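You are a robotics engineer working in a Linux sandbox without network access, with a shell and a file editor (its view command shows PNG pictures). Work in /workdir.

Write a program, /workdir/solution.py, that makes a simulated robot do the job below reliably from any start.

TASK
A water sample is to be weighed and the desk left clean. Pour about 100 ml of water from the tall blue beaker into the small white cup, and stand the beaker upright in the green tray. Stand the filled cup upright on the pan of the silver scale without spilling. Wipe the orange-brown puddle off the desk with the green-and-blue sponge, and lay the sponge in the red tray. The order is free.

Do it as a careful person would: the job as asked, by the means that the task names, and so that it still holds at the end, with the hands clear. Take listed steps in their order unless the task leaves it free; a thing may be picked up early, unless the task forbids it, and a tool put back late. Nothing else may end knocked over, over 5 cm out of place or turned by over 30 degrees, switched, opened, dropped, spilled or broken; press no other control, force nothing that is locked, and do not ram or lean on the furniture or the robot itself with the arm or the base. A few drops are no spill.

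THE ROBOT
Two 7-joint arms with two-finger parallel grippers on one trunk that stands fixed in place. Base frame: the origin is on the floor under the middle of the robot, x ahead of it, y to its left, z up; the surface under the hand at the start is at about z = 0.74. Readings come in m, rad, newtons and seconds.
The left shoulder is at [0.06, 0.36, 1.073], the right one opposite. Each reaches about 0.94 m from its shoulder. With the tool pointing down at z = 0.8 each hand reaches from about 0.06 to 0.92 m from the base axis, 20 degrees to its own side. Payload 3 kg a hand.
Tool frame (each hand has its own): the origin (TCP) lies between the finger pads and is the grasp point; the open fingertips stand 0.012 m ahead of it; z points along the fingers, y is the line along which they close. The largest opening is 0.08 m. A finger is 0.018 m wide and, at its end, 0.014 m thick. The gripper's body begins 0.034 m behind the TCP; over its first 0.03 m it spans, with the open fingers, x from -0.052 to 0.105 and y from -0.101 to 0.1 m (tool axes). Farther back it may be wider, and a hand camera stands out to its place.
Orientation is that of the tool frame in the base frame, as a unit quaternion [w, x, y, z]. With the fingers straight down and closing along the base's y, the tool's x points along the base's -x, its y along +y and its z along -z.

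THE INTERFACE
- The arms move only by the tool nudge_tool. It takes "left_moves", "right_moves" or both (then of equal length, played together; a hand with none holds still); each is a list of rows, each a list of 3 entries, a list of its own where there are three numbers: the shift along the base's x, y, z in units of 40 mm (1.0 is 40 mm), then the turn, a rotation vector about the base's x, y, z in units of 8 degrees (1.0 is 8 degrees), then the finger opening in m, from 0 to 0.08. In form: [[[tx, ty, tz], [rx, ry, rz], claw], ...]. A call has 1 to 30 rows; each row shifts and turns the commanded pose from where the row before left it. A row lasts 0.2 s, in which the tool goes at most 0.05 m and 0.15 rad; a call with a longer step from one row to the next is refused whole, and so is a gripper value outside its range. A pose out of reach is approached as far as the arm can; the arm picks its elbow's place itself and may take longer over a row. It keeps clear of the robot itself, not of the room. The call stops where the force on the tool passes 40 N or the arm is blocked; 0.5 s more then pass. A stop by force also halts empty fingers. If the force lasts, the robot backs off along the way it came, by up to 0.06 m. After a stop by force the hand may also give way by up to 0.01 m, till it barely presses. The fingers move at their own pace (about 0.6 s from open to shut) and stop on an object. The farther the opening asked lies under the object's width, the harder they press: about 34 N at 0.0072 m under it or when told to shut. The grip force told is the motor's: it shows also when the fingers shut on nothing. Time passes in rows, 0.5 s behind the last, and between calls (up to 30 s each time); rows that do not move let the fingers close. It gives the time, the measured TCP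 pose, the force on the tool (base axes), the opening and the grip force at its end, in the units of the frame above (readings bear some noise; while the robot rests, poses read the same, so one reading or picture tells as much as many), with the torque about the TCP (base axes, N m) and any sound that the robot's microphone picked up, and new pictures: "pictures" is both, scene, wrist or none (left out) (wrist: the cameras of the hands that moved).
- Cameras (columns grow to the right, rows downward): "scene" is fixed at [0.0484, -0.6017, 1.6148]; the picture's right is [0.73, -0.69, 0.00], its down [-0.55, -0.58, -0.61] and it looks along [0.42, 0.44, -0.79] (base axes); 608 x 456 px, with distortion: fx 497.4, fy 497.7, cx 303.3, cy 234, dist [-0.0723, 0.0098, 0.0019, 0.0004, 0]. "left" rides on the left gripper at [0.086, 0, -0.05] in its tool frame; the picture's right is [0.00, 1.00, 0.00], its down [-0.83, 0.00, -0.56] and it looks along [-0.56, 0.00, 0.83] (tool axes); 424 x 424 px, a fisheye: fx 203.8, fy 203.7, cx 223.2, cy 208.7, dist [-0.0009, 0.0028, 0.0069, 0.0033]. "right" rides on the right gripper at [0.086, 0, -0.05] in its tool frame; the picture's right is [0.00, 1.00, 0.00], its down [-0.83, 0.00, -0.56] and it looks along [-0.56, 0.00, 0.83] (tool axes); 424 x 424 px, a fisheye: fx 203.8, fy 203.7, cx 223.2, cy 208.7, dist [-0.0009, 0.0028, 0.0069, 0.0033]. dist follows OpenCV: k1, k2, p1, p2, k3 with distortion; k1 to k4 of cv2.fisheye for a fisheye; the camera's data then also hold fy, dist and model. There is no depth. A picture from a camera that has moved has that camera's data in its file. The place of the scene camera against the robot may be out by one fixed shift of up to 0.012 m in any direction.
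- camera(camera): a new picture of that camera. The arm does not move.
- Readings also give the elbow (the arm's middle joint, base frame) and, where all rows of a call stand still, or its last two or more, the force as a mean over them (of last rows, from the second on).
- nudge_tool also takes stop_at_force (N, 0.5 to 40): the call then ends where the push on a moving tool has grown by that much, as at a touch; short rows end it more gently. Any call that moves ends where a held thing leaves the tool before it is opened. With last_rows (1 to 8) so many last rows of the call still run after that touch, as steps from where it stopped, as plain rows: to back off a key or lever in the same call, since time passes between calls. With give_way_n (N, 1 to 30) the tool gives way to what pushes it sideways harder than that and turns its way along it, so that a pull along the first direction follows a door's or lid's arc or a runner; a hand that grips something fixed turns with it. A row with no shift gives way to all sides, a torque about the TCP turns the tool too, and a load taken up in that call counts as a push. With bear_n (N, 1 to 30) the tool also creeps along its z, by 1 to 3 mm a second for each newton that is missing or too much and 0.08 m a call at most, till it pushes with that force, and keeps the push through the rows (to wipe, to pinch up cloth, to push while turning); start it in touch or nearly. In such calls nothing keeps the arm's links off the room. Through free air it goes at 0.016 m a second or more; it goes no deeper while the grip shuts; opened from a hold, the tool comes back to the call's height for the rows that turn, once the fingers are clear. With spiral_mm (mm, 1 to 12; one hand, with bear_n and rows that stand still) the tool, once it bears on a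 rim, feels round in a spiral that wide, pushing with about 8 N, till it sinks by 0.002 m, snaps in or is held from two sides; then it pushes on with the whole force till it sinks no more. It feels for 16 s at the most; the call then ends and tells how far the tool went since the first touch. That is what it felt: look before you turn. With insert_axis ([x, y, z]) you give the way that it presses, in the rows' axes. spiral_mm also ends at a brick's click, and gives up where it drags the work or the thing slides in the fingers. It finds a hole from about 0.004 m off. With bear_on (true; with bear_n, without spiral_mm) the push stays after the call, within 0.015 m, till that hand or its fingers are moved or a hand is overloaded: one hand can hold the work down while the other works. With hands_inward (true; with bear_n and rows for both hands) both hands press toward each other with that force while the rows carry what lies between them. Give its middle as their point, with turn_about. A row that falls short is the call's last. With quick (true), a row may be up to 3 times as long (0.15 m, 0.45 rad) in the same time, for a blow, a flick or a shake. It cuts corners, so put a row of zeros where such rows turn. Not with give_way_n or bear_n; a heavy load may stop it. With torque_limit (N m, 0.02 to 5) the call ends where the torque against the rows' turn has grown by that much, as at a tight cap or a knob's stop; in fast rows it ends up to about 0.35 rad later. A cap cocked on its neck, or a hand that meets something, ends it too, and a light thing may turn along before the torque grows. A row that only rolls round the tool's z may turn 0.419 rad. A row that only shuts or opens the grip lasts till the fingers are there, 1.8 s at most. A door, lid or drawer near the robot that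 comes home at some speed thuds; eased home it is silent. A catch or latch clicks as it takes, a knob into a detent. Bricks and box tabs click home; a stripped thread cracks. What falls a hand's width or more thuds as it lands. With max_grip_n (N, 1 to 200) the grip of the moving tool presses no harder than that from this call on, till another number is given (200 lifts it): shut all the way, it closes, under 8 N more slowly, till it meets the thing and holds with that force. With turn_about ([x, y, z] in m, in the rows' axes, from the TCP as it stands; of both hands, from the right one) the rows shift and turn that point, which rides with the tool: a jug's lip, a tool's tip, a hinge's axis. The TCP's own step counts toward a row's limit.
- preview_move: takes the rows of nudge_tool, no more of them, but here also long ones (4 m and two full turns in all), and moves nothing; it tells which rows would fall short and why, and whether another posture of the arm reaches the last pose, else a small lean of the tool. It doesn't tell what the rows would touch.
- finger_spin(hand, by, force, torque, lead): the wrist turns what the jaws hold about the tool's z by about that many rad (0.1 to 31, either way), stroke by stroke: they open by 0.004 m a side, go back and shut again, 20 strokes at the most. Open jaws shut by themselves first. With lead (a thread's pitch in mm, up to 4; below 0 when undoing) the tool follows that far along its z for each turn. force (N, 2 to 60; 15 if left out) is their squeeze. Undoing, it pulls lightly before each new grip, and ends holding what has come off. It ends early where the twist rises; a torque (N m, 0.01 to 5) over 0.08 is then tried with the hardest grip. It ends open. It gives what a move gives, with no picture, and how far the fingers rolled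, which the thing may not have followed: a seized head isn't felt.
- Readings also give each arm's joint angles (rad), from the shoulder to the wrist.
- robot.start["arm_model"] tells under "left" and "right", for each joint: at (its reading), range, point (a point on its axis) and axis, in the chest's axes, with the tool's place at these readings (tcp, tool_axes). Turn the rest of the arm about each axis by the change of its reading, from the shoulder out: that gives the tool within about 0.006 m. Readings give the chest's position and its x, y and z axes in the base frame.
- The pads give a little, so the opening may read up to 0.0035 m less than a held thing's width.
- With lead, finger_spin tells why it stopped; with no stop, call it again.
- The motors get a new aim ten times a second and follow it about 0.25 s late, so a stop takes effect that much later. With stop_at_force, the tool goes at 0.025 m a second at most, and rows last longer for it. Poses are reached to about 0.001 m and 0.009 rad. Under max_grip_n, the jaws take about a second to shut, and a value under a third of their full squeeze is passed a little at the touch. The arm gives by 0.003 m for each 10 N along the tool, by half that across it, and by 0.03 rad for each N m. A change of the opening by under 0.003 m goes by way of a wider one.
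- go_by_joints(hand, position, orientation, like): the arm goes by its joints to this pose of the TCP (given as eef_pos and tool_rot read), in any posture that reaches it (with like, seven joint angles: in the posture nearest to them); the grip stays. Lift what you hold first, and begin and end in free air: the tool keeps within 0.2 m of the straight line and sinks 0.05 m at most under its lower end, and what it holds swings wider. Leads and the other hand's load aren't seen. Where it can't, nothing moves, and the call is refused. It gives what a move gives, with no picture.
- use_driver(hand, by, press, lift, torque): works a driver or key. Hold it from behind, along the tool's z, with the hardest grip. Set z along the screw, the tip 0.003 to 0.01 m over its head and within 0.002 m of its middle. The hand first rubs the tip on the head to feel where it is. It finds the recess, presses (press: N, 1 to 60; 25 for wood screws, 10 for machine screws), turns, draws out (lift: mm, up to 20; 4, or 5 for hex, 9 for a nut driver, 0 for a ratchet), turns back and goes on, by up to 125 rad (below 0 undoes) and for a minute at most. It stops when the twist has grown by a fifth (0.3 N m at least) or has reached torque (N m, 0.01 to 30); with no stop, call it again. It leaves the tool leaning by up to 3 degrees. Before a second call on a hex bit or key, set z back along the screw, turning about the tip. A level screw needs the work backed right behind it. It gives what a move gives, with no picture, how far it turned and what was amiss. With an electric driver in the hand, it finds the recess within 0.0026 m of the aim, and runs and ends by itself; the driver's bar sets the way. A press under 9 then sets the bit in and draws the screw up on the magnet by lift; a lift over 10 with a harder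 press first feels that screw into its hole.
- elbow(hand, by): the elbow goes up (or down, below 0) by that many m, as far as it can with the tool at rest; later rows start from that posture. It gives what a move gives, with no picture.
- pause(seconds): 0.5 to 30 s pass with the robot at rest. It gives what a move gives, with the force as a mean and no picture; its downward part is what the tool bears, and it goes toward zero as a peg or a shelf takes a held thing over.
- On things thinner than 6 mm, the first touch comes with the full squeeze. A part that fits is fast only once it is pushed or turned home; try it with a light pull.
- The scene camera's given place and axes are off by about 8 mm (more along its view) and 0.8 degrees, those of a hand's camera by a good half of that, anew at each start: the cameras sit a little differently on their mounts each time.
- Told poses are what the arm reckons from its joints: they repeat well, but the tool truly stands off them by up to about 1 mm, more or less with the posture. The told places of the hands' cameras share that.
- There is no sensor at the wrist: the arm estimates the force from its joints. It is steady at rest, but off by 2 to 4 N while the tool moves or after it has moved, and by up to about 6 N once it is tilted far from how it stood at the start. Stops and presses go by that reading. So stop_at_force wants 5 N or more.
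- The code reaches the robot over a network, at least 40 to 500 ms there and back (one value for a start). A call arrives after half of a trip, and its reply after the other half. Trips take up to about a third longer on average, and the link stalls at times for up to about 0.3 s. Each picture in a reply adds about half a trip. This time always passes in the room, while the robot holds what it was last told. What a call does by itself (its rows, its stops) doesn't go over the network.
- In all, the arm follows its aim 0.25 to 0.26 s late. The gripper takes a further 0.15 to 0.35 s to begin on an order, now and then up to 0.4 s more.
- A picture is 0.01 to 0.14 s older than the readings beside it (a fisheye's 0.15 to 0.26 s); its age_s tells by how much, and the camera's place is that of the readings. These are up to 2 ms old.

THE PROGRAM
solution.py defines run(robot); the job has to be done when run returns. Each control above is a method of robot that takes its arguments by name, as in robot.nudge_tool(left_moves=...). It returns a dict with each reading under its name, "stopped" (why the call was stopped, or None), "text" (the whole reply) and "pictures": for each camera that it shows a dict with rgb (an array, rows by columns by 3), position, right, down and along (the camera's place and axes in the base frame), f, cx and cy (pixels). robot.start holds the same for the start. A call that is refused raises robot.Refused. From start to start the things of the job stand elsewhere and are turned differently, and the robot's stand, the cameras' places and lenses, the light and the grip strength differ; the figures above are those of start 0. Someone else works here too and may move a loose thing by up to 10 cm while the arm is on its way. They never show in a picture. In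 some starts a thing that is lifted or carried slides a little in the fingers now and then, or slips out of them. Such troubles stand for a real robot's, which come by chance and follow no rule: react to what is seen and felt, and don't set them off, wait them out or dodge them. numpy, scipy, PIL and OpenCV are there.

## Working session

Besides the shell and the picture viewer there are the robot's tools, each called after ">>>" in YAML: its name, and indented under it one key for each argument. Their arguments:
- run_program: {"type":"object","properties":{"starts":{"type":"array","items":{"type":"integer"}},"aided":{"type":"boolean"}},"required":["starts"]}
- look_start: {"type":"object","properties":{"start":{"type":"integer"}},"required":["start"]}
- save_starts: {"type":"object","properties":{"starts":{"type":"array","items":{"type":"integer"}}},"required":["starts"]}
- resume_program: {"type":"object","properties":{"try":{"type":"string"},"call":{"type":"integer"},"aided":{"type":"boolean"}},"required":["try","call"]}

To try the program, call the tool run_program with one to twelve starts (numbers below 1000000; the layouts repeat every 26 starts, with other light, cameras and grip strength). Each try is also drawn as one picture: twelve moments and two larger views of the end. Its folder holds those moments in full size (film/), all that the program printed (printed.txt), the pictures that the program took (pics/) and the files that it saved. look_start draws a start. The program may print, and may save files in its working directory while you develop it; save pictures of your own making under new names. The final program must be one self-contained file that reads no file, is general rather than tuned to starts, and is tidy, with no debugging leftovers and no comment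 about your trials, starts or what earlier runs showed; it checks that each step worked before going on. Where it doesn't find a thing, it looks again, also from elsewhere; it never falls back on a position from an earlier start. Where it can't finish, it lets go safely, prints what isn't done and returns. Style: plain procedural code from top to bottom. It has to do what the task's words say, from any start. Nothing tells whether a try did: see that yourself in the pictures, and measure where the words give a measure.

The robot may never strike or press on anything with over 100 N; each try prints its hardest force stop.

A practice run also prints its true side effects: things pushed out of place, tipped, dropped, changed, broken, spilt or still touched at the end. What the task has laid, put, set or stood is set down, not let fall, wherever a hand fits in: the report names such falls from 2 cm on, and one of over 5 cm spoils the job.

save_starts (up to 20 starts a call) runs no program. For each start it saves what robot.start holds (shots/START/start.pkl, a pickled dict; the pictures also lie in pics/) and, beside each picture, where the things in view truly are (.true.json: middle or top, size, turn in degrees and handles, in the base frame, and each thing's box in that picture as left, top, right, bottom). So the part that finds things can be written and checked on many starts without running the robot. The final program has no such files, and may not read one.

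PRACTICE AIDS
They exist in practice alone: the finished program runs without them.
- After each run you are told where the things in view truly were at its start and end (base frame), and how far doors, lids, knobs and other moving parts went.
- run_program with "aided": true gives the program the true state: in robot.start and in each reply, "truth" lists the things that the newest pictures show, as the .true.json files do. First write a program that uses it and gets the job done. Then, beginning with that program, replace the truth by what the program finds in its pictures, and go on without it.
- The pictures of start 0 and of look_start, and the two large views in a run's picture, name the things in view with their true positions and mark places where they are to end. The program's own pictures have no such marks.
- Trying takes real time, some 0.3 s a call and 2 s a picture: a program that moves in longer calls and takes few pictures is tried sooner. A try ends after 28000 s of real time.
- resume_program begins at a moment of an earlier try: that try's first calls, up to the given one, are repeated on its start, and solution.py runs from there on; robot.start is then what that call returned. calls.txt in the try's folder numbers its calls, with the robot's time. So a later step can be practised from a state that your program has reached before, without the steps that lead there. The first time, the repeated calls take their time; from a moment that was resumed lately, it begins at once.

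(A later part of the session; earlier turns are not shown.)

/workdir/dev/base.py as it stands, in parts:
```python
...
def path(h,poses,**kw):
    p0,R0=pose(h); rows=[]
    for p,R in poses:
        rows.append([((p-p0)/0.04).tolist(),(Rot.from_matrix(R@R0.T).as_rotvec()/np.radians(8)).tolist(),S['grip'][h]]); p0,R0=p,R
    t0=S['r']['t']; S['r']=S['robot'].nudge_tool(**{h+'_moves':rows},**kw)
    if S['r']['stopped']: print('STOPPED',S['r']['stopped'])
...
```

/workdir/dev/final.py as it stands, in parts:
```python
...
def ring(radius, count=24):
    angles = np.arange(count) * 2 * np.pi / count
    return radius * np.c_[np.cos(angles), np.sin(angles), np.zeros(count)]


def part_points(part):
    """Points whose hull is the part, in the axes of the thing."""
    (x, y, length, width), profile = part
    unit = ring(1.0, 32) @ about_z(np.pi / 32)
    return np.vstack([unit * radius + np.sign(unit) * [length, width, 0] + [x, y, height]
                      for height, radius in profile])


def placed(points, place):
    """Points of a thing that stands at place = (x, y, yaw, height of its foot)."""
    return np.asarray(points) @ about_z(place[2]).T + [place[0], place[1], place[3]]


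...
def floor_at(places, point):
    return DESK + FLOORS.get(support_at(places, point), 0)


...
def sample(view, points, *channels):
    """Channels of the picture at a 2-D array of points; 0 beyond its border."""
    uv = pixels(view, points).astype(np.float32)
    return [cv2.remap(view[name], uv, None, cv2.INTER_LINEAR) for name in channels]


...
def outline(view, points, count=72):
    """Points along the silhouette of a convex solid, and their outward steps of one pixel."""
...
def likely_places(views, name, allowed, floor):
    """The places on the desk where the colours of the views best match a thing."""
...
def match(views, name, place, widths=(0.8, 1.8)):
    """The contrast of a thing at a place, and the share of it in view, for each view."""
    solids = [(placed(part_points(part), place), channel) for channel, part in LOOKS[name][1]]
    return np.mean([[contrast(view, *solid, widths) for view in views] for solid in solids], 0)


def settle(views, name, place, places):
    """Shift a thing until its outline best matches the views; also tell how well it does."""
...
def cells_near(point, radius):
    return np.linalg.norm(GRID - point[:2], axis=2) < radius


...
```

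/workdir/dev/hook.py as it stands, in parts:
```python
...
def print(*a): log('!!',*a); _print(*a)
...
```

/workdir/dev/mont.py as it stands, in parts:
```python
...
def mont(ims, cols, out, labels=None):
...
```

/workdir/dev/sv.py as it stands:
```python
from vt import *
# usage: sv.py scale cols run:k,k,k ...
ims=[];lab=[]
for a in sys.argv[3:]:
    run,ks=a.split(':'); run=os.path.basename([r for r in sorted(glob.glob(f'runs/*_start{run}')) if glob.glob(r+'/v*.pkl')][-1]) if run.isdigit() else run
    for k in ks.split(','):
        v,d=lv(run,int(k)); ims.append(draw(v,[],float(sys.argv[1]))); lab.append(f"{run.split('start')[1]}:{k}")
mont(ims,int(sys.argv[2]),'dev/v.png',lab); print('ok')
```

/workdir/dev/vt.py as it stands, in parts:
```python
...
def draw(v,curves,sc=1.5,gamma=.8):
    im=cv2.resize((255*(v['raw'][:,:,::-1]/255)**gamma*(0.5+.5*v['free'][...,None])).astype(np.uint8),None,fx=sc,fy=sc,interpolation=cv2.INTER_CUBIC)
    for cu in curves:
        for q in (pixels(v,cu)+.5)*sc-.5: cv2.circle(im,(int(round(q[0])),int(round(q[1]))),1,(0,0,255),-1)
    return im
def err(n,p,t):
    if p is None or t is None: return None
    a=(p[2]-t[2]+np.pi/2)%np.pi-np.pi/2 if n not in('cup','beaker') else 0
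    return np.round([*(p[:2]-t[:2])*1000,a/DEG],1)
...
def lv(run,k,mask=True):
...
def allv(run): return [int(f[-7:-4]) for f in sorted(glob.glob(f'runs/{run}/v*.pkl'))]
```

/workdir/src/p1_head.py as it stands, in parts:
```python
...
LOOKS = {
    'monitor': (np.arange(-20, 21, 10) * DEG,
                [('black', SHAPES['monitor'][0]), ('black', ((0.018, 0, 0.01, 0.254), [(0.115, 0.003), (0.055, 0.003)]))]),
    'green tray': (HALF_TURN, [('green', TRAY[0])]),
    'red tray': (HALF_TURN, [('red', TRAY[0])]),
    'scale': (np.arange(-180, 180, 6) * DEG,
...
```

View /workdir/dev/v.png

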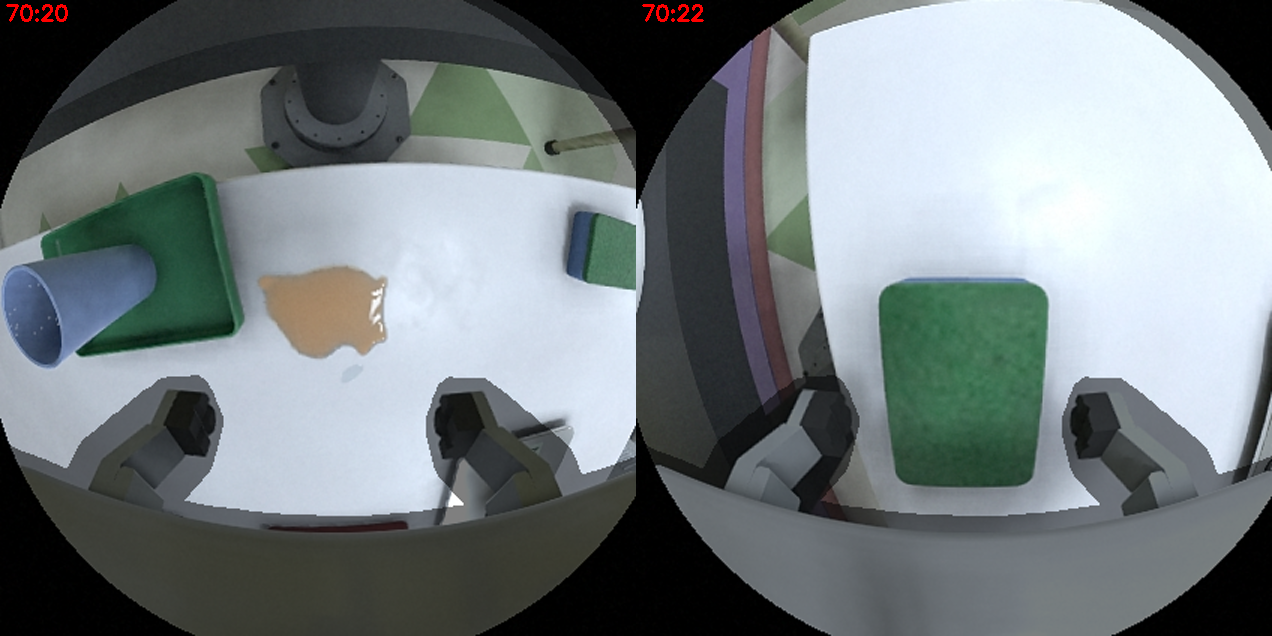

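```bash
cd /workdir; grep -H "wet drops" runs/025_*/log.txt runs/021_*/log.txt | awk '!s[$1]++' | sed 's/runs.//;s/.log.txt://' ; A=$(grep -H "wet drops" runs/025_*/log.txt | awk '!s[$1]++' | sed -E 's/runs.025_start([0-9]+).log.txt: +t[0-9]+ v([0-9]+).*/025_start\1:\2/'); python dev/sv.py 1 4 $A
```

```text
025_start65  t130 v19 wet drops []
025_start66  t140 v19 wet drops []
025_start67  t153 v19 wet drops []
025_start68  t124 v19 wet drops []
025_start69  t135 v19 wet drops []
025_start70  t148 v19 wet drops []
025_start71  t126 v19 wet drops []
025_start73  t177 v27 wet drops []
025_start74  t154 v20 wet drops []
025_start75  t134 v19 wet drops []
025_start76  t130 v19 wet drops []
021_start53  t221 v28 wet drops []
021_start54  t268 v40 wet drops []
021_start55  t130 v20 wet drops []
021_start56  t141 v20 wet drops []
021_start57  t125 v20 wet drops []
021_start58  t141 v20 wet drops []
021_start59  t133 v20 wet drops []
021_start60  t116 v20 wet drops []
021_start61  t122 v20 wet drops []
021_start62  t148 v20 wet drops []
021_start63  t133 v20 wet drops []
021_start64  t138 v20 wet drops []
ok
```

View /workdir/dev/v.png

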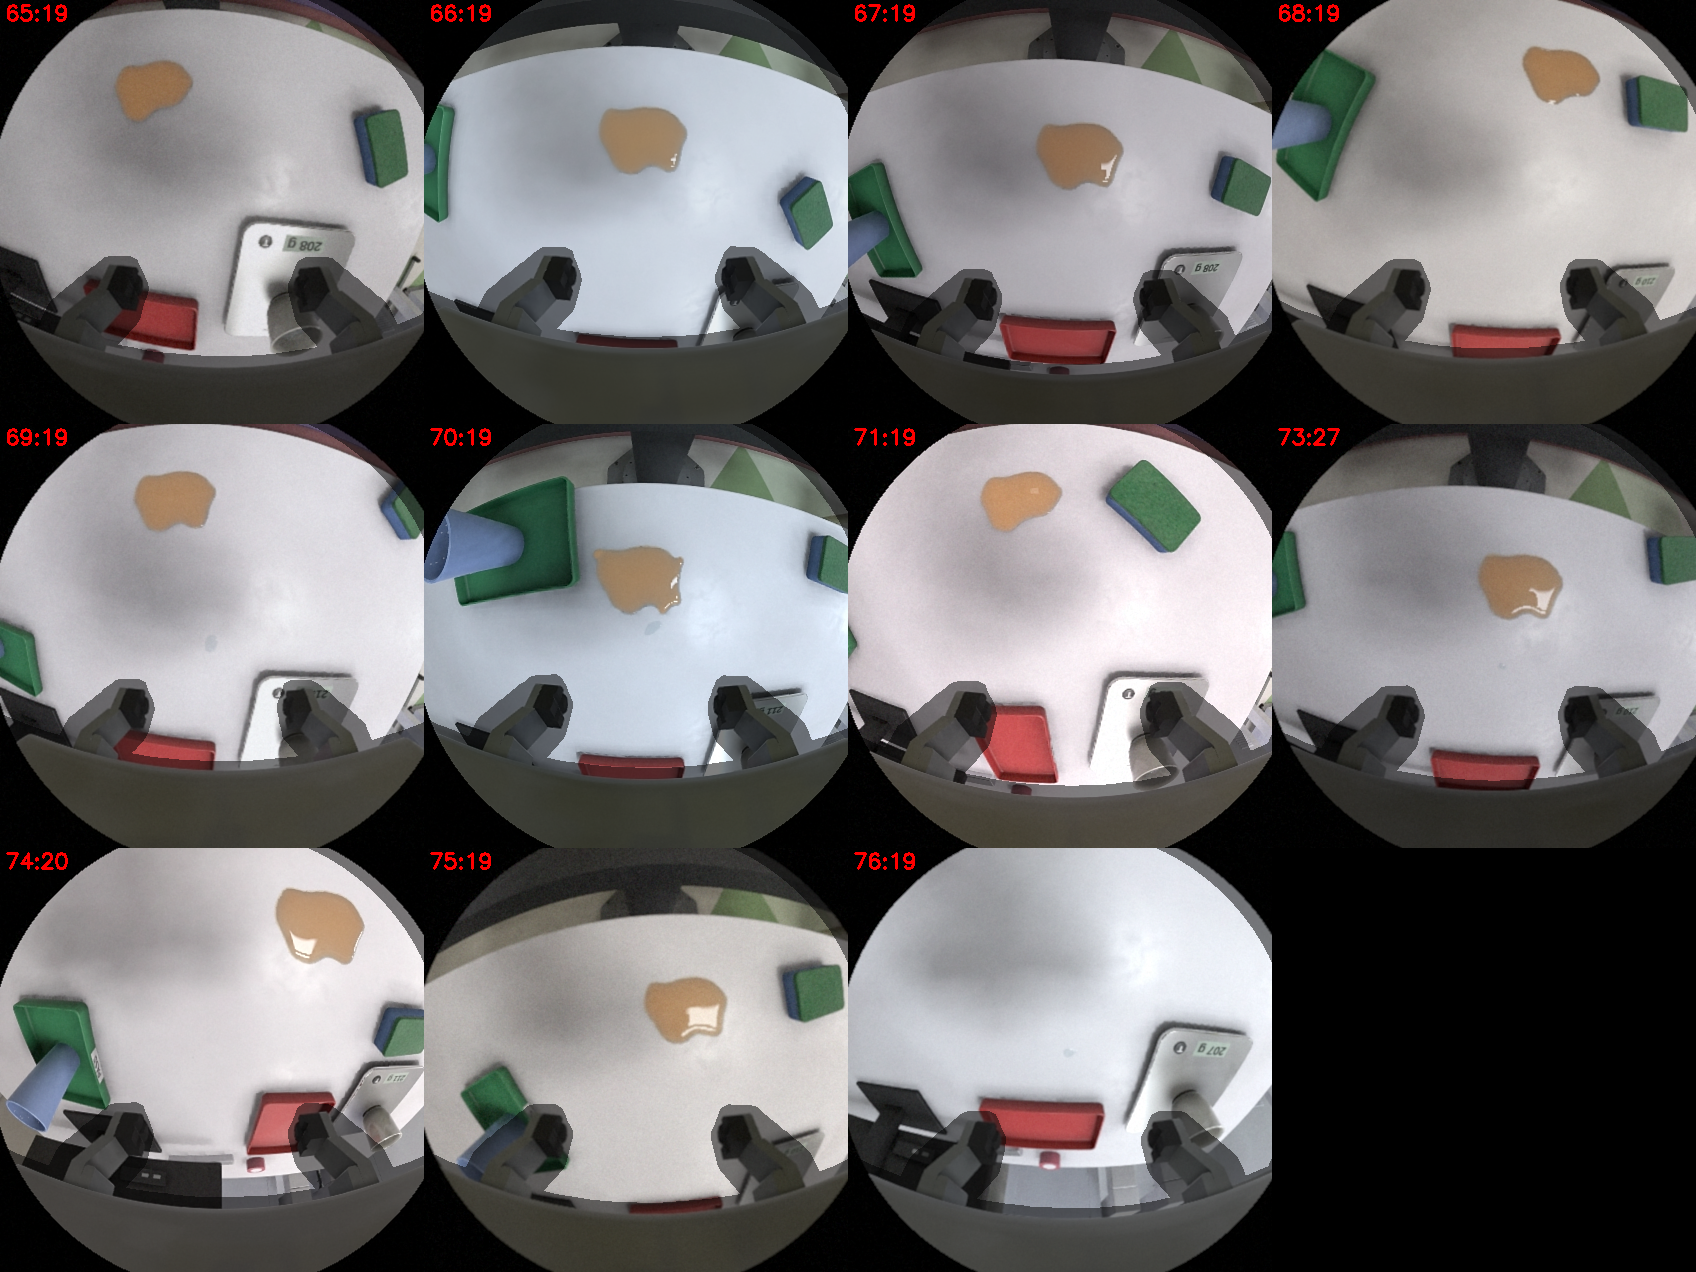

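```bash
cd /workdir; export PYTHONPATH=dev:$PYTHONPATH; cat > /tmp/dr.py <<'E'
from vt import *
ims=[];lab=[]
for s,k in [(69,19),(70,19),(73,27),(76,19),(65,19),(66,19),(71,19),(74,20)]:
    v,d=lv(f'025_start{s}',k)
    t=cv2.GaussianBlur(v['tint'],(0,0),1.2); l=cv2.GaussianBlur(v['light'],(0,0),1.2)
    def hp(a): 
        q=np.uint8(np.clip(a*400+128,0,255)); return (cv2.medianBlur(q,31).astype(np.float32)-q)/400
    a=hp(t); b=hp(l+0.1)
    im=np.dstack([np.clip(a/0.04,0,1),np.clip(np.minimum(a/0.04,b/0.08),0,1),np.clip(b/0.08,0,1)])*255
    ims.append(im.astype(np.uint8)); lab.append(str(s))
mont(ims,4,'dev/v.png',lab)
E
python /tmp/dr.py; grep -n "survey\|wet\|!!" runs/025_start72/log.txt | cut -c1-120
```

```text
1:  t41 survey missing [] {'monitor': [0.845, -0.354], 'green tray': [0.457, -0.423], 'red tray': [0.771, 0.005], 'scale
24:!! Trying to stand the cup on the scale: the cup slipped out of the left hand
25:  t171 survey missing ['cup'] {'monitor': [0.845, -0.354], 'green tray': [0.458, -0.423], 'red tray': [0.775, 0.004],
29:!! Trying to stand the cup on the scale: the cup is not to be seen
30:  t228 survey missing ['cup'] {'monitor': [0.845, -0.355], 'green tray': [0.457, -0.423], 'red tray': [0.775, 0.004],
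34:!! Trying to stand the cup on the scale: the cup is not to be seen
35:  t287 survey missing ['cup'] {'monitor': [0.846, -0.355], 'green tray': [0.458, -0.423], 'red tray': [0.774, 0.003],
39:!! Trying to stand the cup on the scale: the cup is not to be seen
40:  t346 survey missing ['cup'] {'monitor': [0.846, -0.355], 'green tray': [0.458, -0.423], 'red tray': [0.775, 0.004],
47:  t428 survey missing ['cup'] {'monitor': [0.846, -0.354], 'green tray': [0.458, -0.423], 'red tray': [0.77, 0.005], 
48:!! Not done: stand the cup on the scale
```

View /workdir/dev/v.png

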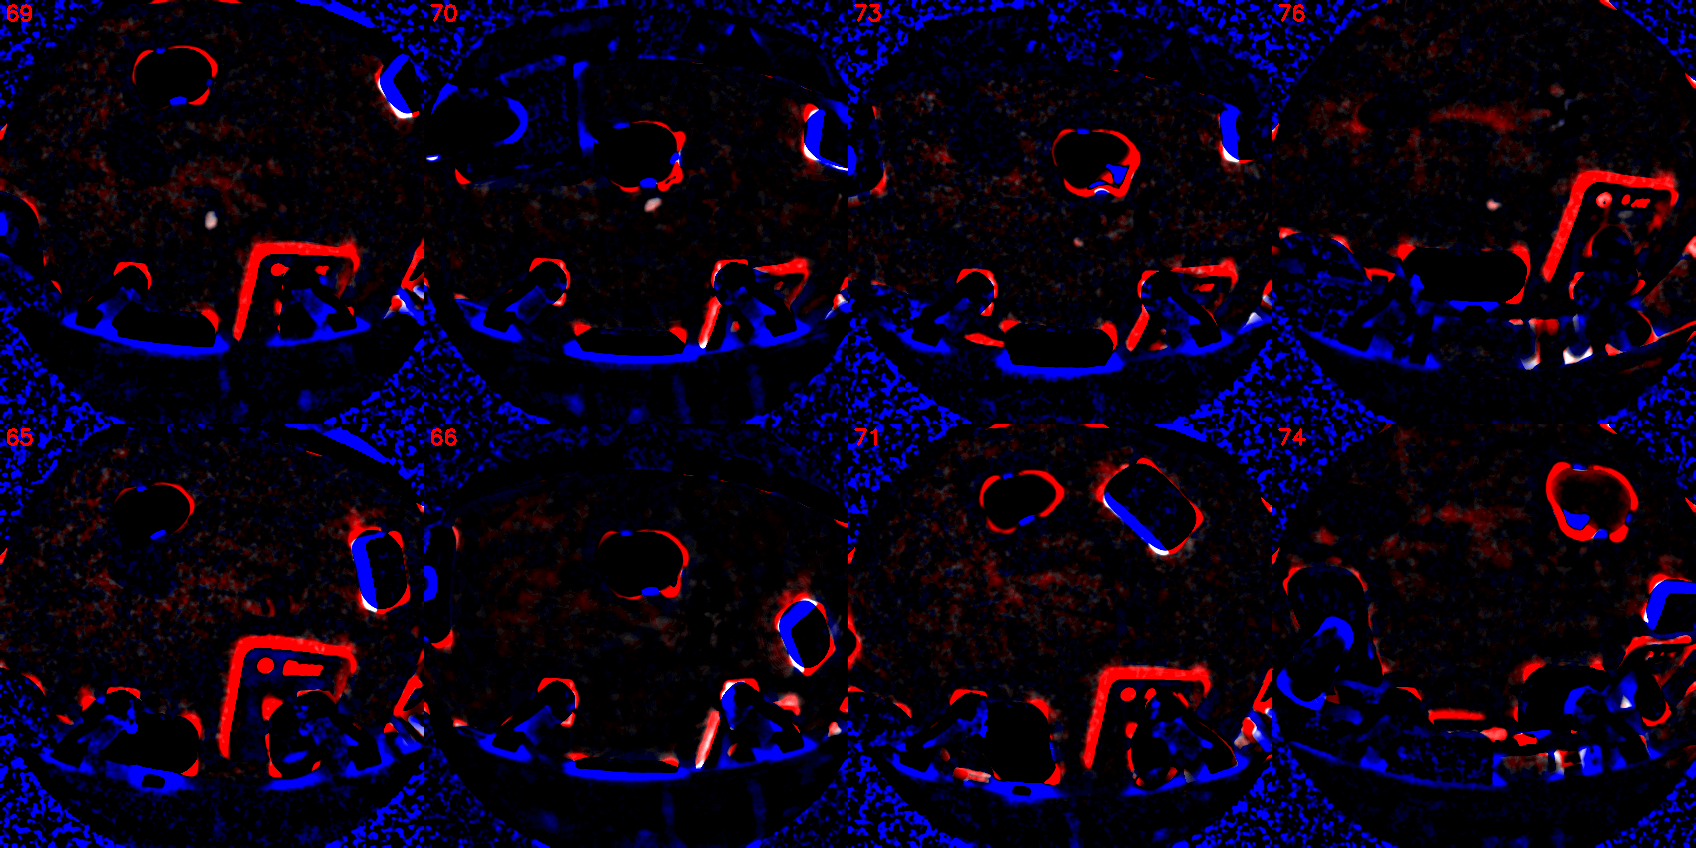

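```bash
cd /workdir; export PYTHONPATH=dev:$PYTHONPATH; cut -c1-200 runs/025_start72/log.txt | sed -n 2,26p; python dev/sv.py 1.2 3 025_start72:3,10,12,15,16,20
```

```text
  t52 v7 pour_sample>pick_up>arrive beaker SEEN err [-0.3 -0.4] pose [0.686, -0.14, 0.9, 93.922, -34.333] moved {}
  t54 v8 pour_sample>pick_up beaker SEEN err [ 0.1 -1.1] pose [0.687, -0.141, 0.888, 94.461, -35.284] moved {}
  t62 HOLD beaker pour_sample>pick_up>move [-24.5  -0.1  34.8] tilt 0 top -847 lean 0 w 0.0638
    inhand v9 [-0.000e+00 -1.000e-01 -1.044e+02] err [ 0.1 -0.3 -2.1]
    ML v9 beaker 157
    inhand v10 [-3.000e-01  1.000e-01 -1.037e+02] err [-0.2 -1.  -0.8]
  t71 v10 pour_sample>bring_to_cup>arrive cup SEEN err [ 0.7 -0.7] pose [0.4, -0.029, 0.891, 132.007, -35.122] moved {}
    TIP 132 82.3
    inhand v11 [   0.2   -0.4 -104.5] err [-0.4  1.3 -1.4]
  t75 v11 pour_sample>tip>tip cup SEEN err [-0.1 -0. ] pose [0.436, -0.066, 0.87, 132.2, 0.907] moved {}
    inhand v12 [  -1.2    0.5 -120.5] err [ -0.5   0.9 -18.5]
  t86 v12 pour_sample>bring_to_cup>arrive cup SEEN err [ 0.1 -0.4] pose [0.4, -0.029, 0.89, 132.175, -35.195] moved {}
    ML v12 cup 98
    ML v12 beaker 85
    inhand v13 [  -2.    -0.5 -103.9] err [ 1.   0.4 -2. ]
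  t94 v13 stow>put_away>arrive green tray SEEN err [-0.8  0.1] pose [0.458, -0.421, 0.906, 81.306, -34.744] moved {}
  t104 v14 stow>put_away beaker SEEN err [ 0.2 -0.1] pose [0.458, -0.419, 0.909, 80.87, -34.925] moved {}
  t115 v15 stow>pick_up>arrive cup SEEN err [ 2.1 -0.1] pose [0.468, -0.104, 0.9, -3.436, -0.226] moved {}
  t117 v16 stow>pick_up cup SEEN err [ 3.2 -0.4] pose [0.471, -0.104, 0.846, -3.551, 0.229] moved {}
  t126 HOLD cup stow>pick_up>move [ 3.8 -0.3 16.3] tilt 0 top -825 lean 0 w 0.0684
  t129 SLID cup stow>put_away>arrive>travel>move [41.   6.5 81.2] tilt 76 top -773 lean 0 w 0.0
  t129 stow>put_away>arrive>travel>move {} stop=stopped in row 7 (left hand):  z=0.8542 F=[0.2, 0.0, 0.7] w=0.0 
!! Trying to stand the cup on the scale: the cup slipped out of the left hand
  t171 survey missing ['cup'] {'monitor': [0.845, -0.354], 'green tray': [0.458, -0.423], 'red tray': [0.775, 0.004], 'scale': [0.74, 0.219], 'beaker': [0.455, -0.421], 'cup': [0.532, -0.033], 'sponge
  t180 v23 stow>pick_up>arrive cup NOT SEEN err [40.5 -8.8] pose [0.533, -0.034, 0.899, 5.387, -0.234] moved {}
ok
```

View /workdir/dev/v.png

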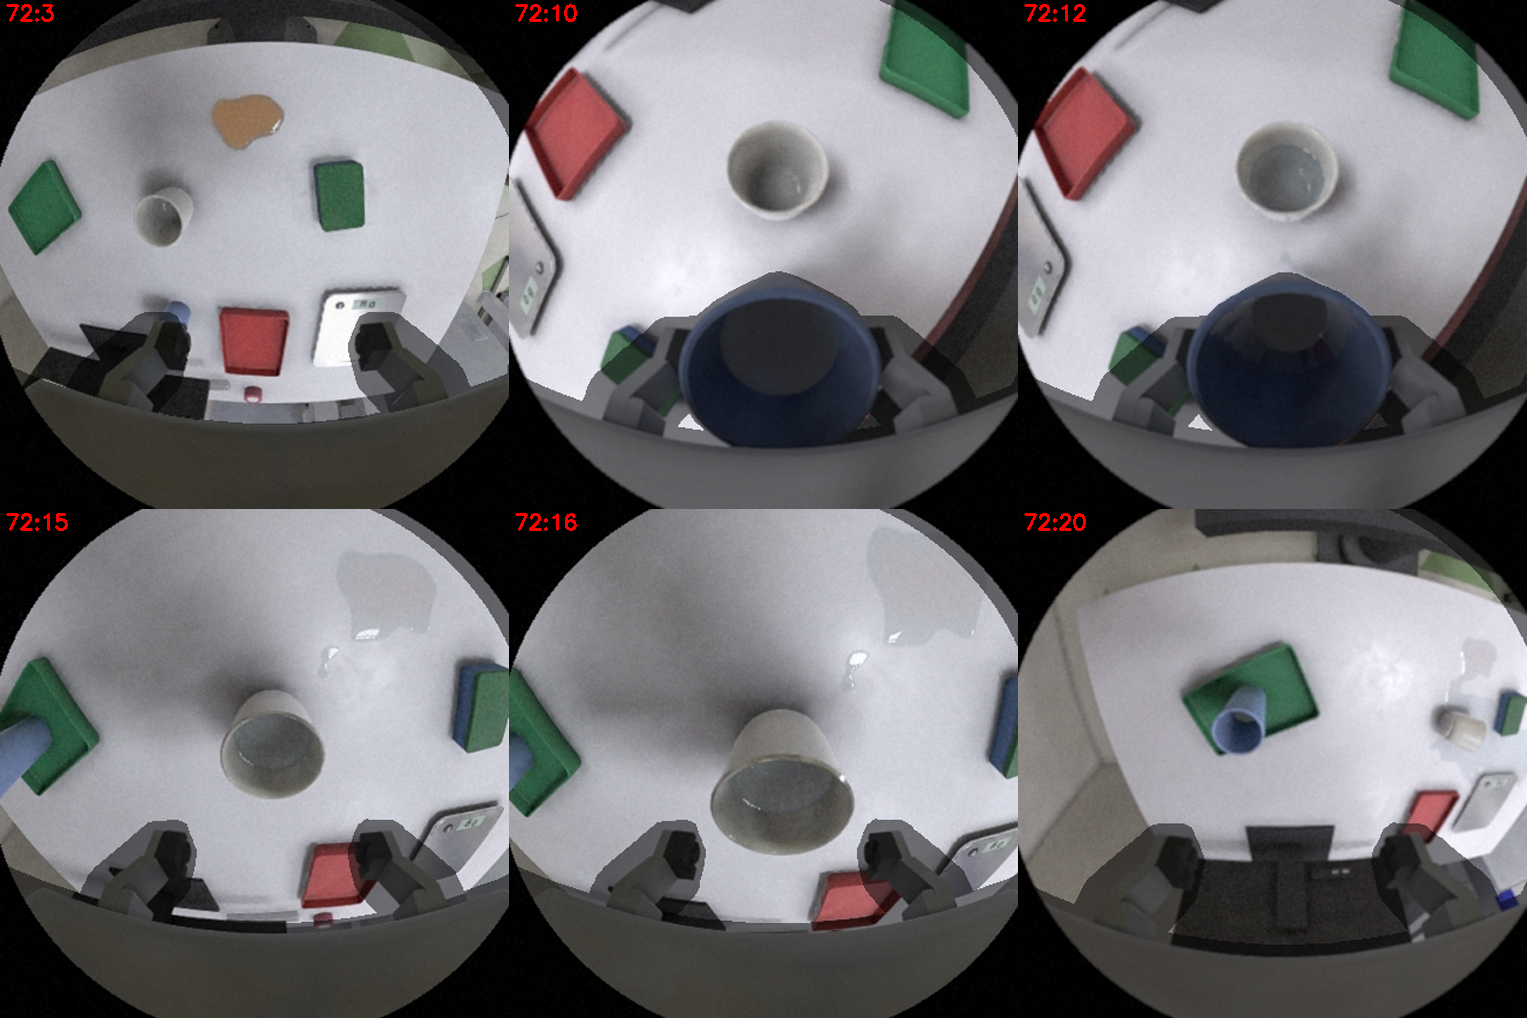

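```bash
cd /workdir; for r in runs/021_* runs/025_*; do echo $r $(grep "wet orange" $r/log.txt | sed -E 's/.*wet orange //; s/, \[[-0-9., ]+\]//g'); done; grep -h bear_n runs/025_start71/log.txt | cut -c1-170; cut -c1-220 runs/025_start69/log.txt | tail -22;  cut -c1-220 runs/025_start73/log.txt | sed -n 17,32p
```

```text
runs/021_start53 [(310)] []
runs/021_start54 [(363)] [(364)] [(346)] [(364)]
runs/021_start55 [(355)] []
runs/021_start56 [(342)] []
runs/021_start57 [(365)] []
runs/021_start58 [(301)] []
runs/021_start59 [(348)] []
runs/021_start60 [(323)] []
runs/021_start61 [(338)] []
runs/021_start62 [(298)] []
runs/021_start63 [(345)] []
runs/021_start64 [(309)] []
runs/025_start65 [(310)] []
runs/025_start66 [(324)] []
runs/025_start67 [(363)] []
runs/025_start68 [(289)] []
runs/025_start69 [(343)] []
runs/025_start70 [(377)] [(375)] [(379)] [(382)]
runs/025_start71 [(302)] []
runs/025_start72
runs/025_start73 [(347)] []
runs/025_start74 [(355)] []
runs/025_start75 [(351)] []
runs/025_start76 [(294)] []
  t155 wipe_desk>wipe>move {'bear_n': 6} stop=None z=0.7603 F=[1.6, -4.8, 5.7] w=0.0253 
  t158 wipe_desk>wipe>move {'bear_n': 6} stop=None z=0.7597 F=[-1.4, 4.4, 6.1] w=0.0253 
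  t162 wipe_desk>wipe>move {'bear_n': 6} stop=None z=0.7596 F=[-2.0, -4.6, 6.0] w=0.0253 
  t165 wipe_desk>wipe>move {'bear_n': 6} stop=None z=0.7596 F=[-0.7, 5.0, 5.8] w=0.0253 
  t169 wipe_desk>wipe>move {'bear_n': 6} stop=None z=0.7592 F=[0.0, -6.0, 6.4] w=0.0253 
  t177 wipe_desk>wipe>move {'bear_n': 6} stop=None z=0.759 F=[-4.9, -3.2, 9.9] w=0.026 
  t180 wipe_desk>wipe>move {'bear_n': 6} stop=None z=0.7596 F=[3.6, 5.3, 8.3] w=0.0256 
  t184 wipe_desk>wipe>move {'bear_n': 6} stop=None z=0.7594 F=[-5.0, -3.3, 8.2] w=0.0256 
  t189 v23 wet orange []
  t197 v24 stow>put_away>arrive red tray SEEN err [-35.2 -32.5] pose [0.824, 0.067, 0.808, -200.862, -23.955] moved {'red tray': [-38.0, -27.0]}
  t200 v25 stow>put_away>arrive red tray SEEN err [-0.9  1. ] pose [0.752, 0.008, 0.808, -192.002, -23.924] moved {'red tray': [34.0, 34.0]}
  t204 v26 stow>put_away>arrive red tray SEEN err [-35.1 -32. ] pose [0.82, 0.073, 0.808, -185.823, -23.804] moved {'red tray': [-34.0, -33.0]}
  t208 v27 stow>put_away>arrive red tray SEEN err [-1.2  1.3] pose [0.753, 0.008, 0.808, -177.255, -24.019] moved {'red tray': [34.0, 33.0]}
  t212 v28 stow>put_away>arrive red tray SEEN err [-35.5 -31.7] pose [0.819, 0.073, 0.808, -185.286, -23.815] moved {'red tray': [-34.0, -33.0]}
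  t217 v29 stow>put_away>arrive red tray SEEN err [-1.3  1.4] pose [0.753, 0.008, 0.808, -176.966, -24.372] moved {'red tray': [34.0, 33.0]}
!! Trying to lay the sponge in the red tray: the red tray does not stay in one place
  t225 clear_hands>stand_down>put_on_desk>set_down>touch_down {'stop_at_force': 5} stop=stopped in row 16 (left hand): z=0.7679 F=[1.3, 2.7, 4.7] w=0.0252 
  t227 clear_hands>stand_down>put_on_desk>set_down>touch_down {'stop_at_force': 7} stop=stopped in row 6 (left hand):  z=0.7624 F=[2.9, 1.4, 3.2] w=0.0252 
  t271 survey missing [] {'monitor': [0.83, -0.308], 'green tray': [0.641, -0.304], 'red tray': [0.822, 0.036], 'scale': [0.72, 0.266], 'beaker': [0.634, -0.344], 'cup': [0.735, 0.264], 'sponge': [0.639, 0.015]} puddle [
  t282 v36 stow>pick_up>arrive sponge SEEN err [ 0.4 -1.6] pose [0.639, 0.014, 0.9, 14.977, 10.043] moved {}
  t284 v37 stow>pick_up sponge SEEN err [-1.1 -0.6] pose [0.64, 0.018, 0.8, 14.536, 9.95] moved {}
  t293 HOLD sponge stow>pick_up>move [0.6 0.2 6.3] tilt None top 17 lean 0 w 0.0252
  t297 v38 stow>put_away>arrive red tray SEEN err [-0.1 -0.6] pose [0.822, 0.067, 0.808, -35.873, 10.194] moved {}
  t302 stow>put_away>set_down>touch_down {'stop_at_force': 5} stop=stopped in row 17 (left hand): z=0.7653 F=[-0.5, 2.5, -0.7] w=0.0252 
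  t308 v39 stow>put_away sponge SEEN err [ 0.1 -0.5] pose [0.82, 0.072, 0.91, -36.017, 10.2] moved {}
  t346 survey missing [] {'monitor': [0.831, -0.309], 'green tray': [0.642, -0.305], 'red tray': [0.822, 0.036], 'scale': [0.72, 0.266], 'beaker': [0.634, -0.344], 'cup': [0.735, 0.263], 'sponge': [0.823, 0.064]} puddle 
!! Done.
  t83 v13 stow>put_away>arrive green tray SEEN err [0.1 0.2] pose [0.403, -0.382, 0.89, 55.985, -34.986] moved {}
  t89 stow>put_away>set_down>touch_down {'stop_at_force': 5} stop=stopped in row 17 (right hand) z=0.8469 F=[-0.7, 0.7, 0.8] w=0.064 
  t93 v14 stow>put_away beaker SEEN err [0.3 0.2] pose [0.403, -0.382, 0.91, 55.985, -34.986] moved {}
  t101 v15 stow>pick_up>arrive cup SEEN err [ 0.6 -1.9] pose [0.514, -0.03, 0.9, 4.471, 0.229] moved {}
  t103 v16 stow>pick_up cup SEEN err [ 1.2 -0.5] pose [0.516, -0.031, 0.846, 4.357, -0.11] moved {}
  t111 HOLD cup stow>pick_up>move [ 2.3 -0.1 15.3] tilt 1 top -825 lean 0 w 0.068
  t117 v17 stow>put_away>arrive scale SEEN err [ 0.2 -1. ] pose [0.676, 0.267, 0.841, 5.959, -0.024] moved {}
  t122 stow>put_away>set_down>touch_down {'stop_at_force': 5} stop=stopped in row 11 (left hand): z=0.813 F=[0.4, 0.1, 0.3] w=0.068 
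  t126 v18 stow>put_away cup NOT SEEN err [ 1.4 -0.2] pose [0.677, 0.268, 0.91, 6.537, -0.101] moved {}
  t129 v19 stow>put_away>search cup NOT SEEN err [ 1.4 -0.2] pose [0.66, 0.281, 0.936, -38.506, -14.829] moved {}
  t133 v20 stow>put_away>search cup NOT SEEN err [ 1.4 -0.2] pose [0.669, 0.315, 1.01, -83.476, -15.048] moved {}
!! Trying to stand the cup on the scale: the cup is not to be seen
  t167 survey missing [] {'monitor': [0.768, -0.306], 'green tray': [0.401, -0.384], 'red tray': [0.761, 0.035], 'scale': [0.658, 0.266], 'beaker': [0.403, -0.384], 'cup': [0.672, 0.266], 'sponge': [0.319, 0.275]} puddle
  t177 v27 wet drops []
  t179 v28 wet orange [(347, [0.405, 0.055])]
  t185 v29 wipe_desk>pick_up>arrive sponge SEEN err [-0.1  0.2] pose [0.319, 0.274, 0.9, -71.67, -23.675] moved {}
```

```bash
cd /workdir; export PYTHONPATH=dev:$PYTHONPATH; cat > /tmp/f.py <<'E'
from vt import *
ims=[];lab=[]
for run,k,name in [('025_start69',24,'red tray'),('025_start69',25,'red tray'),('025_start73',18,'cup'),('025_start73',19,'cup'),('025_start73',20,'cup'),('025_start71',18,'cup')]:
    v,d=lv(run,k); P=d['places']
    gs=[P[name]]+likely_places([v],name,cells_near(P[name],.14),P[name][3])
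    R=[settle([v],name,g,P) for g in gs]
    print(run,k,[(err(name,p,d['T'].get(name)).tolist(),round(f,2),np.round(match([v],name,p,(1.5,3))[0],2).tolist()) for p,f in R])
    p=max(R,key=lambda r:r[1])[0]
    ims.append(draw(v,[outline(v,placed(part_points(LOOKS[name][1][0][1]),p))[0]],1.2)); lab.append(f'{run[-2:]}:{k}')
    if name=='cup':
        ims.append(cv2.resize(cv2.cvtColor(np.uint8(v['cream']*127+128),cv2.COLOR_GRAY2BGR),None,fx=1.2,fy=1.2)); lab.append('cream')
mont(ims,4,'dev/v.png',lab)
E
python /tmp/f.py
```

```text
025_start69 24 [([-0.3, 2.4, 0.2], np.float32(0.79), [0.5799999833106995, 0.7400000095367432]), ([-0.3, 2.3, 0.2], np.float32(0.79), [0.5799999833106995, 0.7400000095367432]), ([-0.2, -37.7, 0.1], np.float32(0.52), [0.3400000035762787, 0.6499999761581421]), ([-35.2, -32.5, 90.0], np.float32(0.8), [0.4399999976158142, 0.5600000023841858])]
025_start69 25 [([-36.4, -33.4, 89.7], np.float32(0.49), [0.36000001430511475, 0.7400000095367432]), ([-0.9, 1.0, -0.6], np.float32(0.81), [0.6499999761581421, 0.8100000023841858]), ([-0.5, 39.2, -0.6], np.float32(0.42), [0.3199999928474426, 0.75]), ([-36.4, -23.2, 89.9], np.float32(0.3), [0.2199999988079071, 0.7200000286102295])]
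025_start73 18 [([-0.0, -1.8, 0.0], np.float32(0.49), [0.49000000953674316, 1.0]), ([-76.2, -24.0, 0.0], np.float32(0.27), [0.27000001072883606, 1.0]), ([-60.8, 12.9, 0.0], np.float32(0.19), [0.1899999976158142, 1.0]), ([-32.4, -25.8, 0.0], np.float32(0.21), [0.20999999344348907, 1.0])]
025_start73 19 [([-1.1, -0.5, 0.0], np.float32(0.47), [0.4699999988079071, 1.0]), ([-73.9, -5.7, 0.0], np.float32(0.39), [0.38999998569488525, 1.0]), ([-20.0, -133.0, 0.0], 0, [0.0, 0.009999999776482582]), ([120.0, 43.0, 0.0], 0, [0.0, 0.019999999552965164])]
025_start73 20 [([-2.2, 2.1, 0.0], np.float32(0.37), [0.3700000047683716, 1.0]), ([-66.4, -3.1, 0.0], np.float32(0.49), [0.49000000953674316, 1.0]), ([-64.6, 24.1, 0.0], np.float32(0.35), [0.3499999940395355, 1.0]), ([34.8, -1.9, 0.0], np.float32(0.41), [0.4099999964237213, 1.0])]
025_start71 18 [([0.2, 0.6, 0.0], np.float32(0.54), [0.5400000214576721, 1.0]), ([-73.5, -22.3, 0.0], np.float32(0.24), [0.23999999463558197, 1.0]), ([0.1, 0.6, 0.0], np.float32(0.55), [0.550000011920929, 1.0]), ([77.2, 129.6, 0.0], np.float32(0.03), [0.019999999552965164, 0.5899999737739563])]
```

View /workdir/dev/v.png

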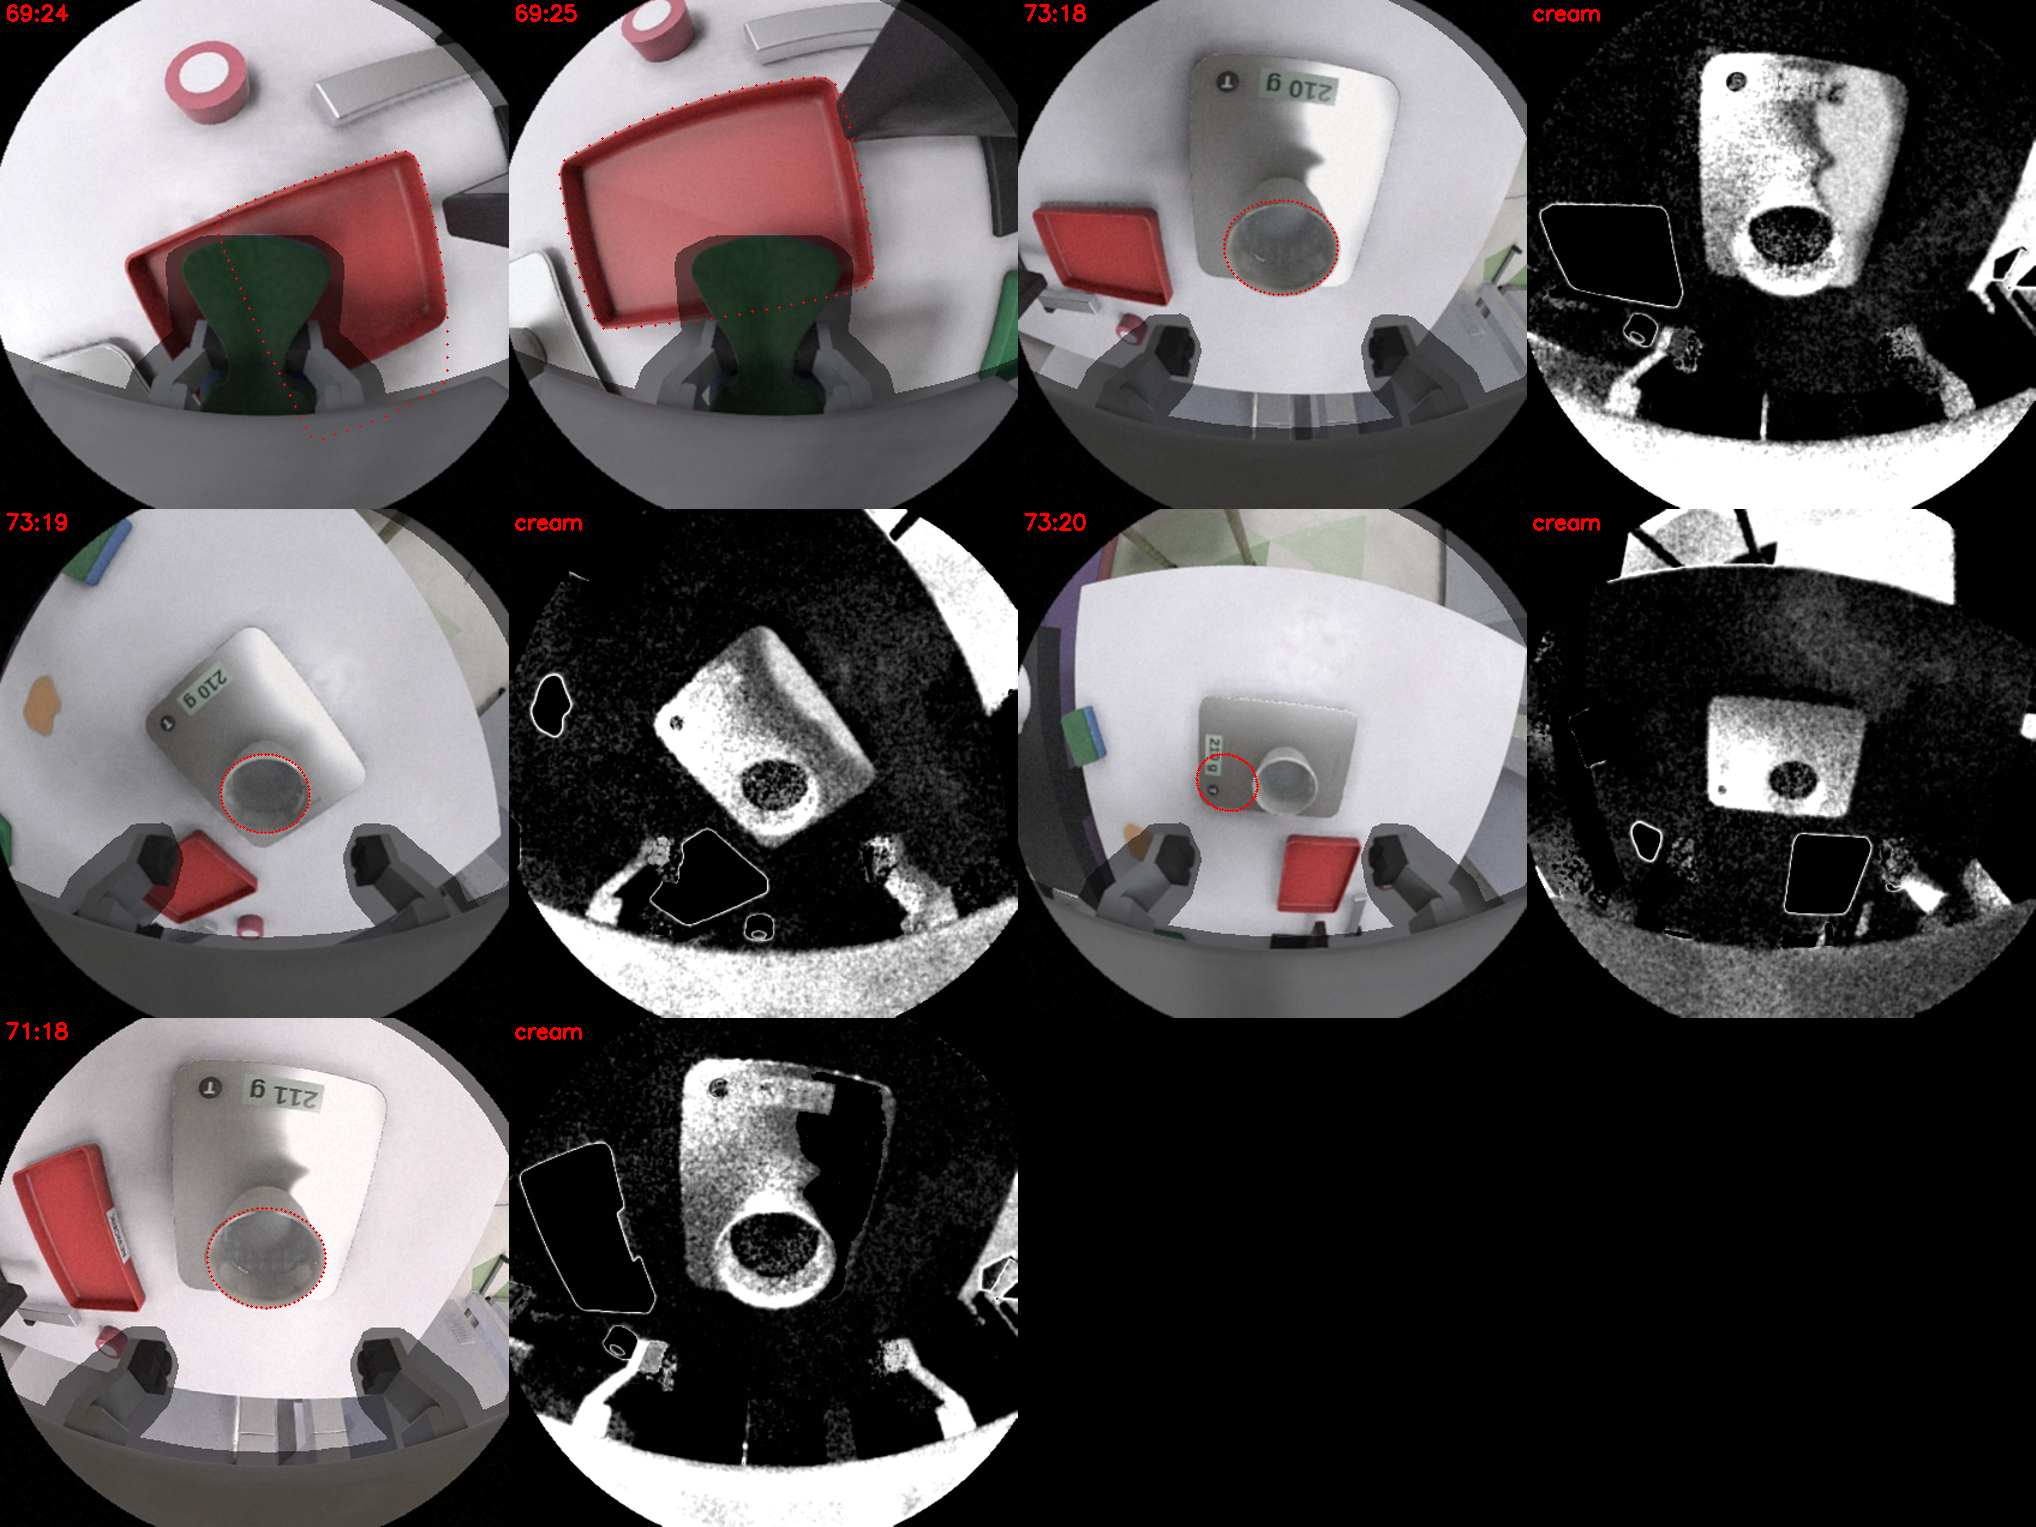

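```bash
cd /workdir; export PYTHONPATH=dev:$PYTHONPATH; nproc; cat > /tmp/cupev.py <<'E'
from vt import *
from multiprocessing import Pool
def feats(v,p):
    # per-point features round the rim
    edge,out=outline(v,placed(part_points(LOOKS['cup'][1][0][1]),p))
    st=np.multiply.outer((1.5,3),out)
    i=sample(v,edge-st,'free','cream','light'); o=sample(v,edge+st,'free','cream','light')
    rr=lambda r:sample(v,placed(ring(r,72)+[0,0,.078],p)[None],'light','free')
    rim,fr=rr(.0342); inn,f2=rr(.0305); outr,f3=rr(.038)
    return dict(free=i[0]*o[0],col=(i[1]-o[1])/2,dl=i[2]-o[2],ridge_in=(rim-inn)[0],ridge_out=(rim-outr)[0],rfree=(fr*f2*f3)[0])
def work(run):
    out=[]
    for k in allv(run):
        v,d=lv(run,k); T=d['T']
        if 'cup' not in T or d['load']=='cup' or 'scale' not in d['places']: continue
        t=T['cup'].copy(); P=d['places']; t[3]=floor_at(P,t)
        if np.linalg.norm(v['eye'][:2]-t[:2])>.3 or match([v],'cup',t)[0,1]<.8: continue
        if 'arrive cup' not in d['where'] and 0: continue
        gs=[t]+likely_places([v],'cup',cells_near(t,.14),t[3])
        for j,g in enumerate(gs):
            p,f=settle([v],'cup',g,P); e=np.linalg.norm(p[:2]-t[:2])
            if f and (j==0 or e>.012): out.append(dict(run=run,k=k,e=e,f=f,on=t[3]>.75,first=j==0,dist=np.linalg.norm(v['eye']-[*t[:2],t[3]+.078]),**feats(v,p)))
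    return out
if __name__=='__main__':
    runs=[os.path.basename(r) for r in sorted(glob.glob('runs/021_*')+glob.glob('runs/025_*')) if '72' not in r]
    cv2.setNumThreads(1)
    with Pool(4) as pool: R=sum(pool.map(work,runs),[])
    pickle.dump(R,open('/tmp/cupev.pkl','wb')); print(len(R))
E
time OMP_NUM_THREADS=1 OPENBLAS_NUM_THREADS=1 python /tmp/cupev.py
```

```text
2
370
real	0m15.404s
user	0m28.899s
sys	0m0.685s
```

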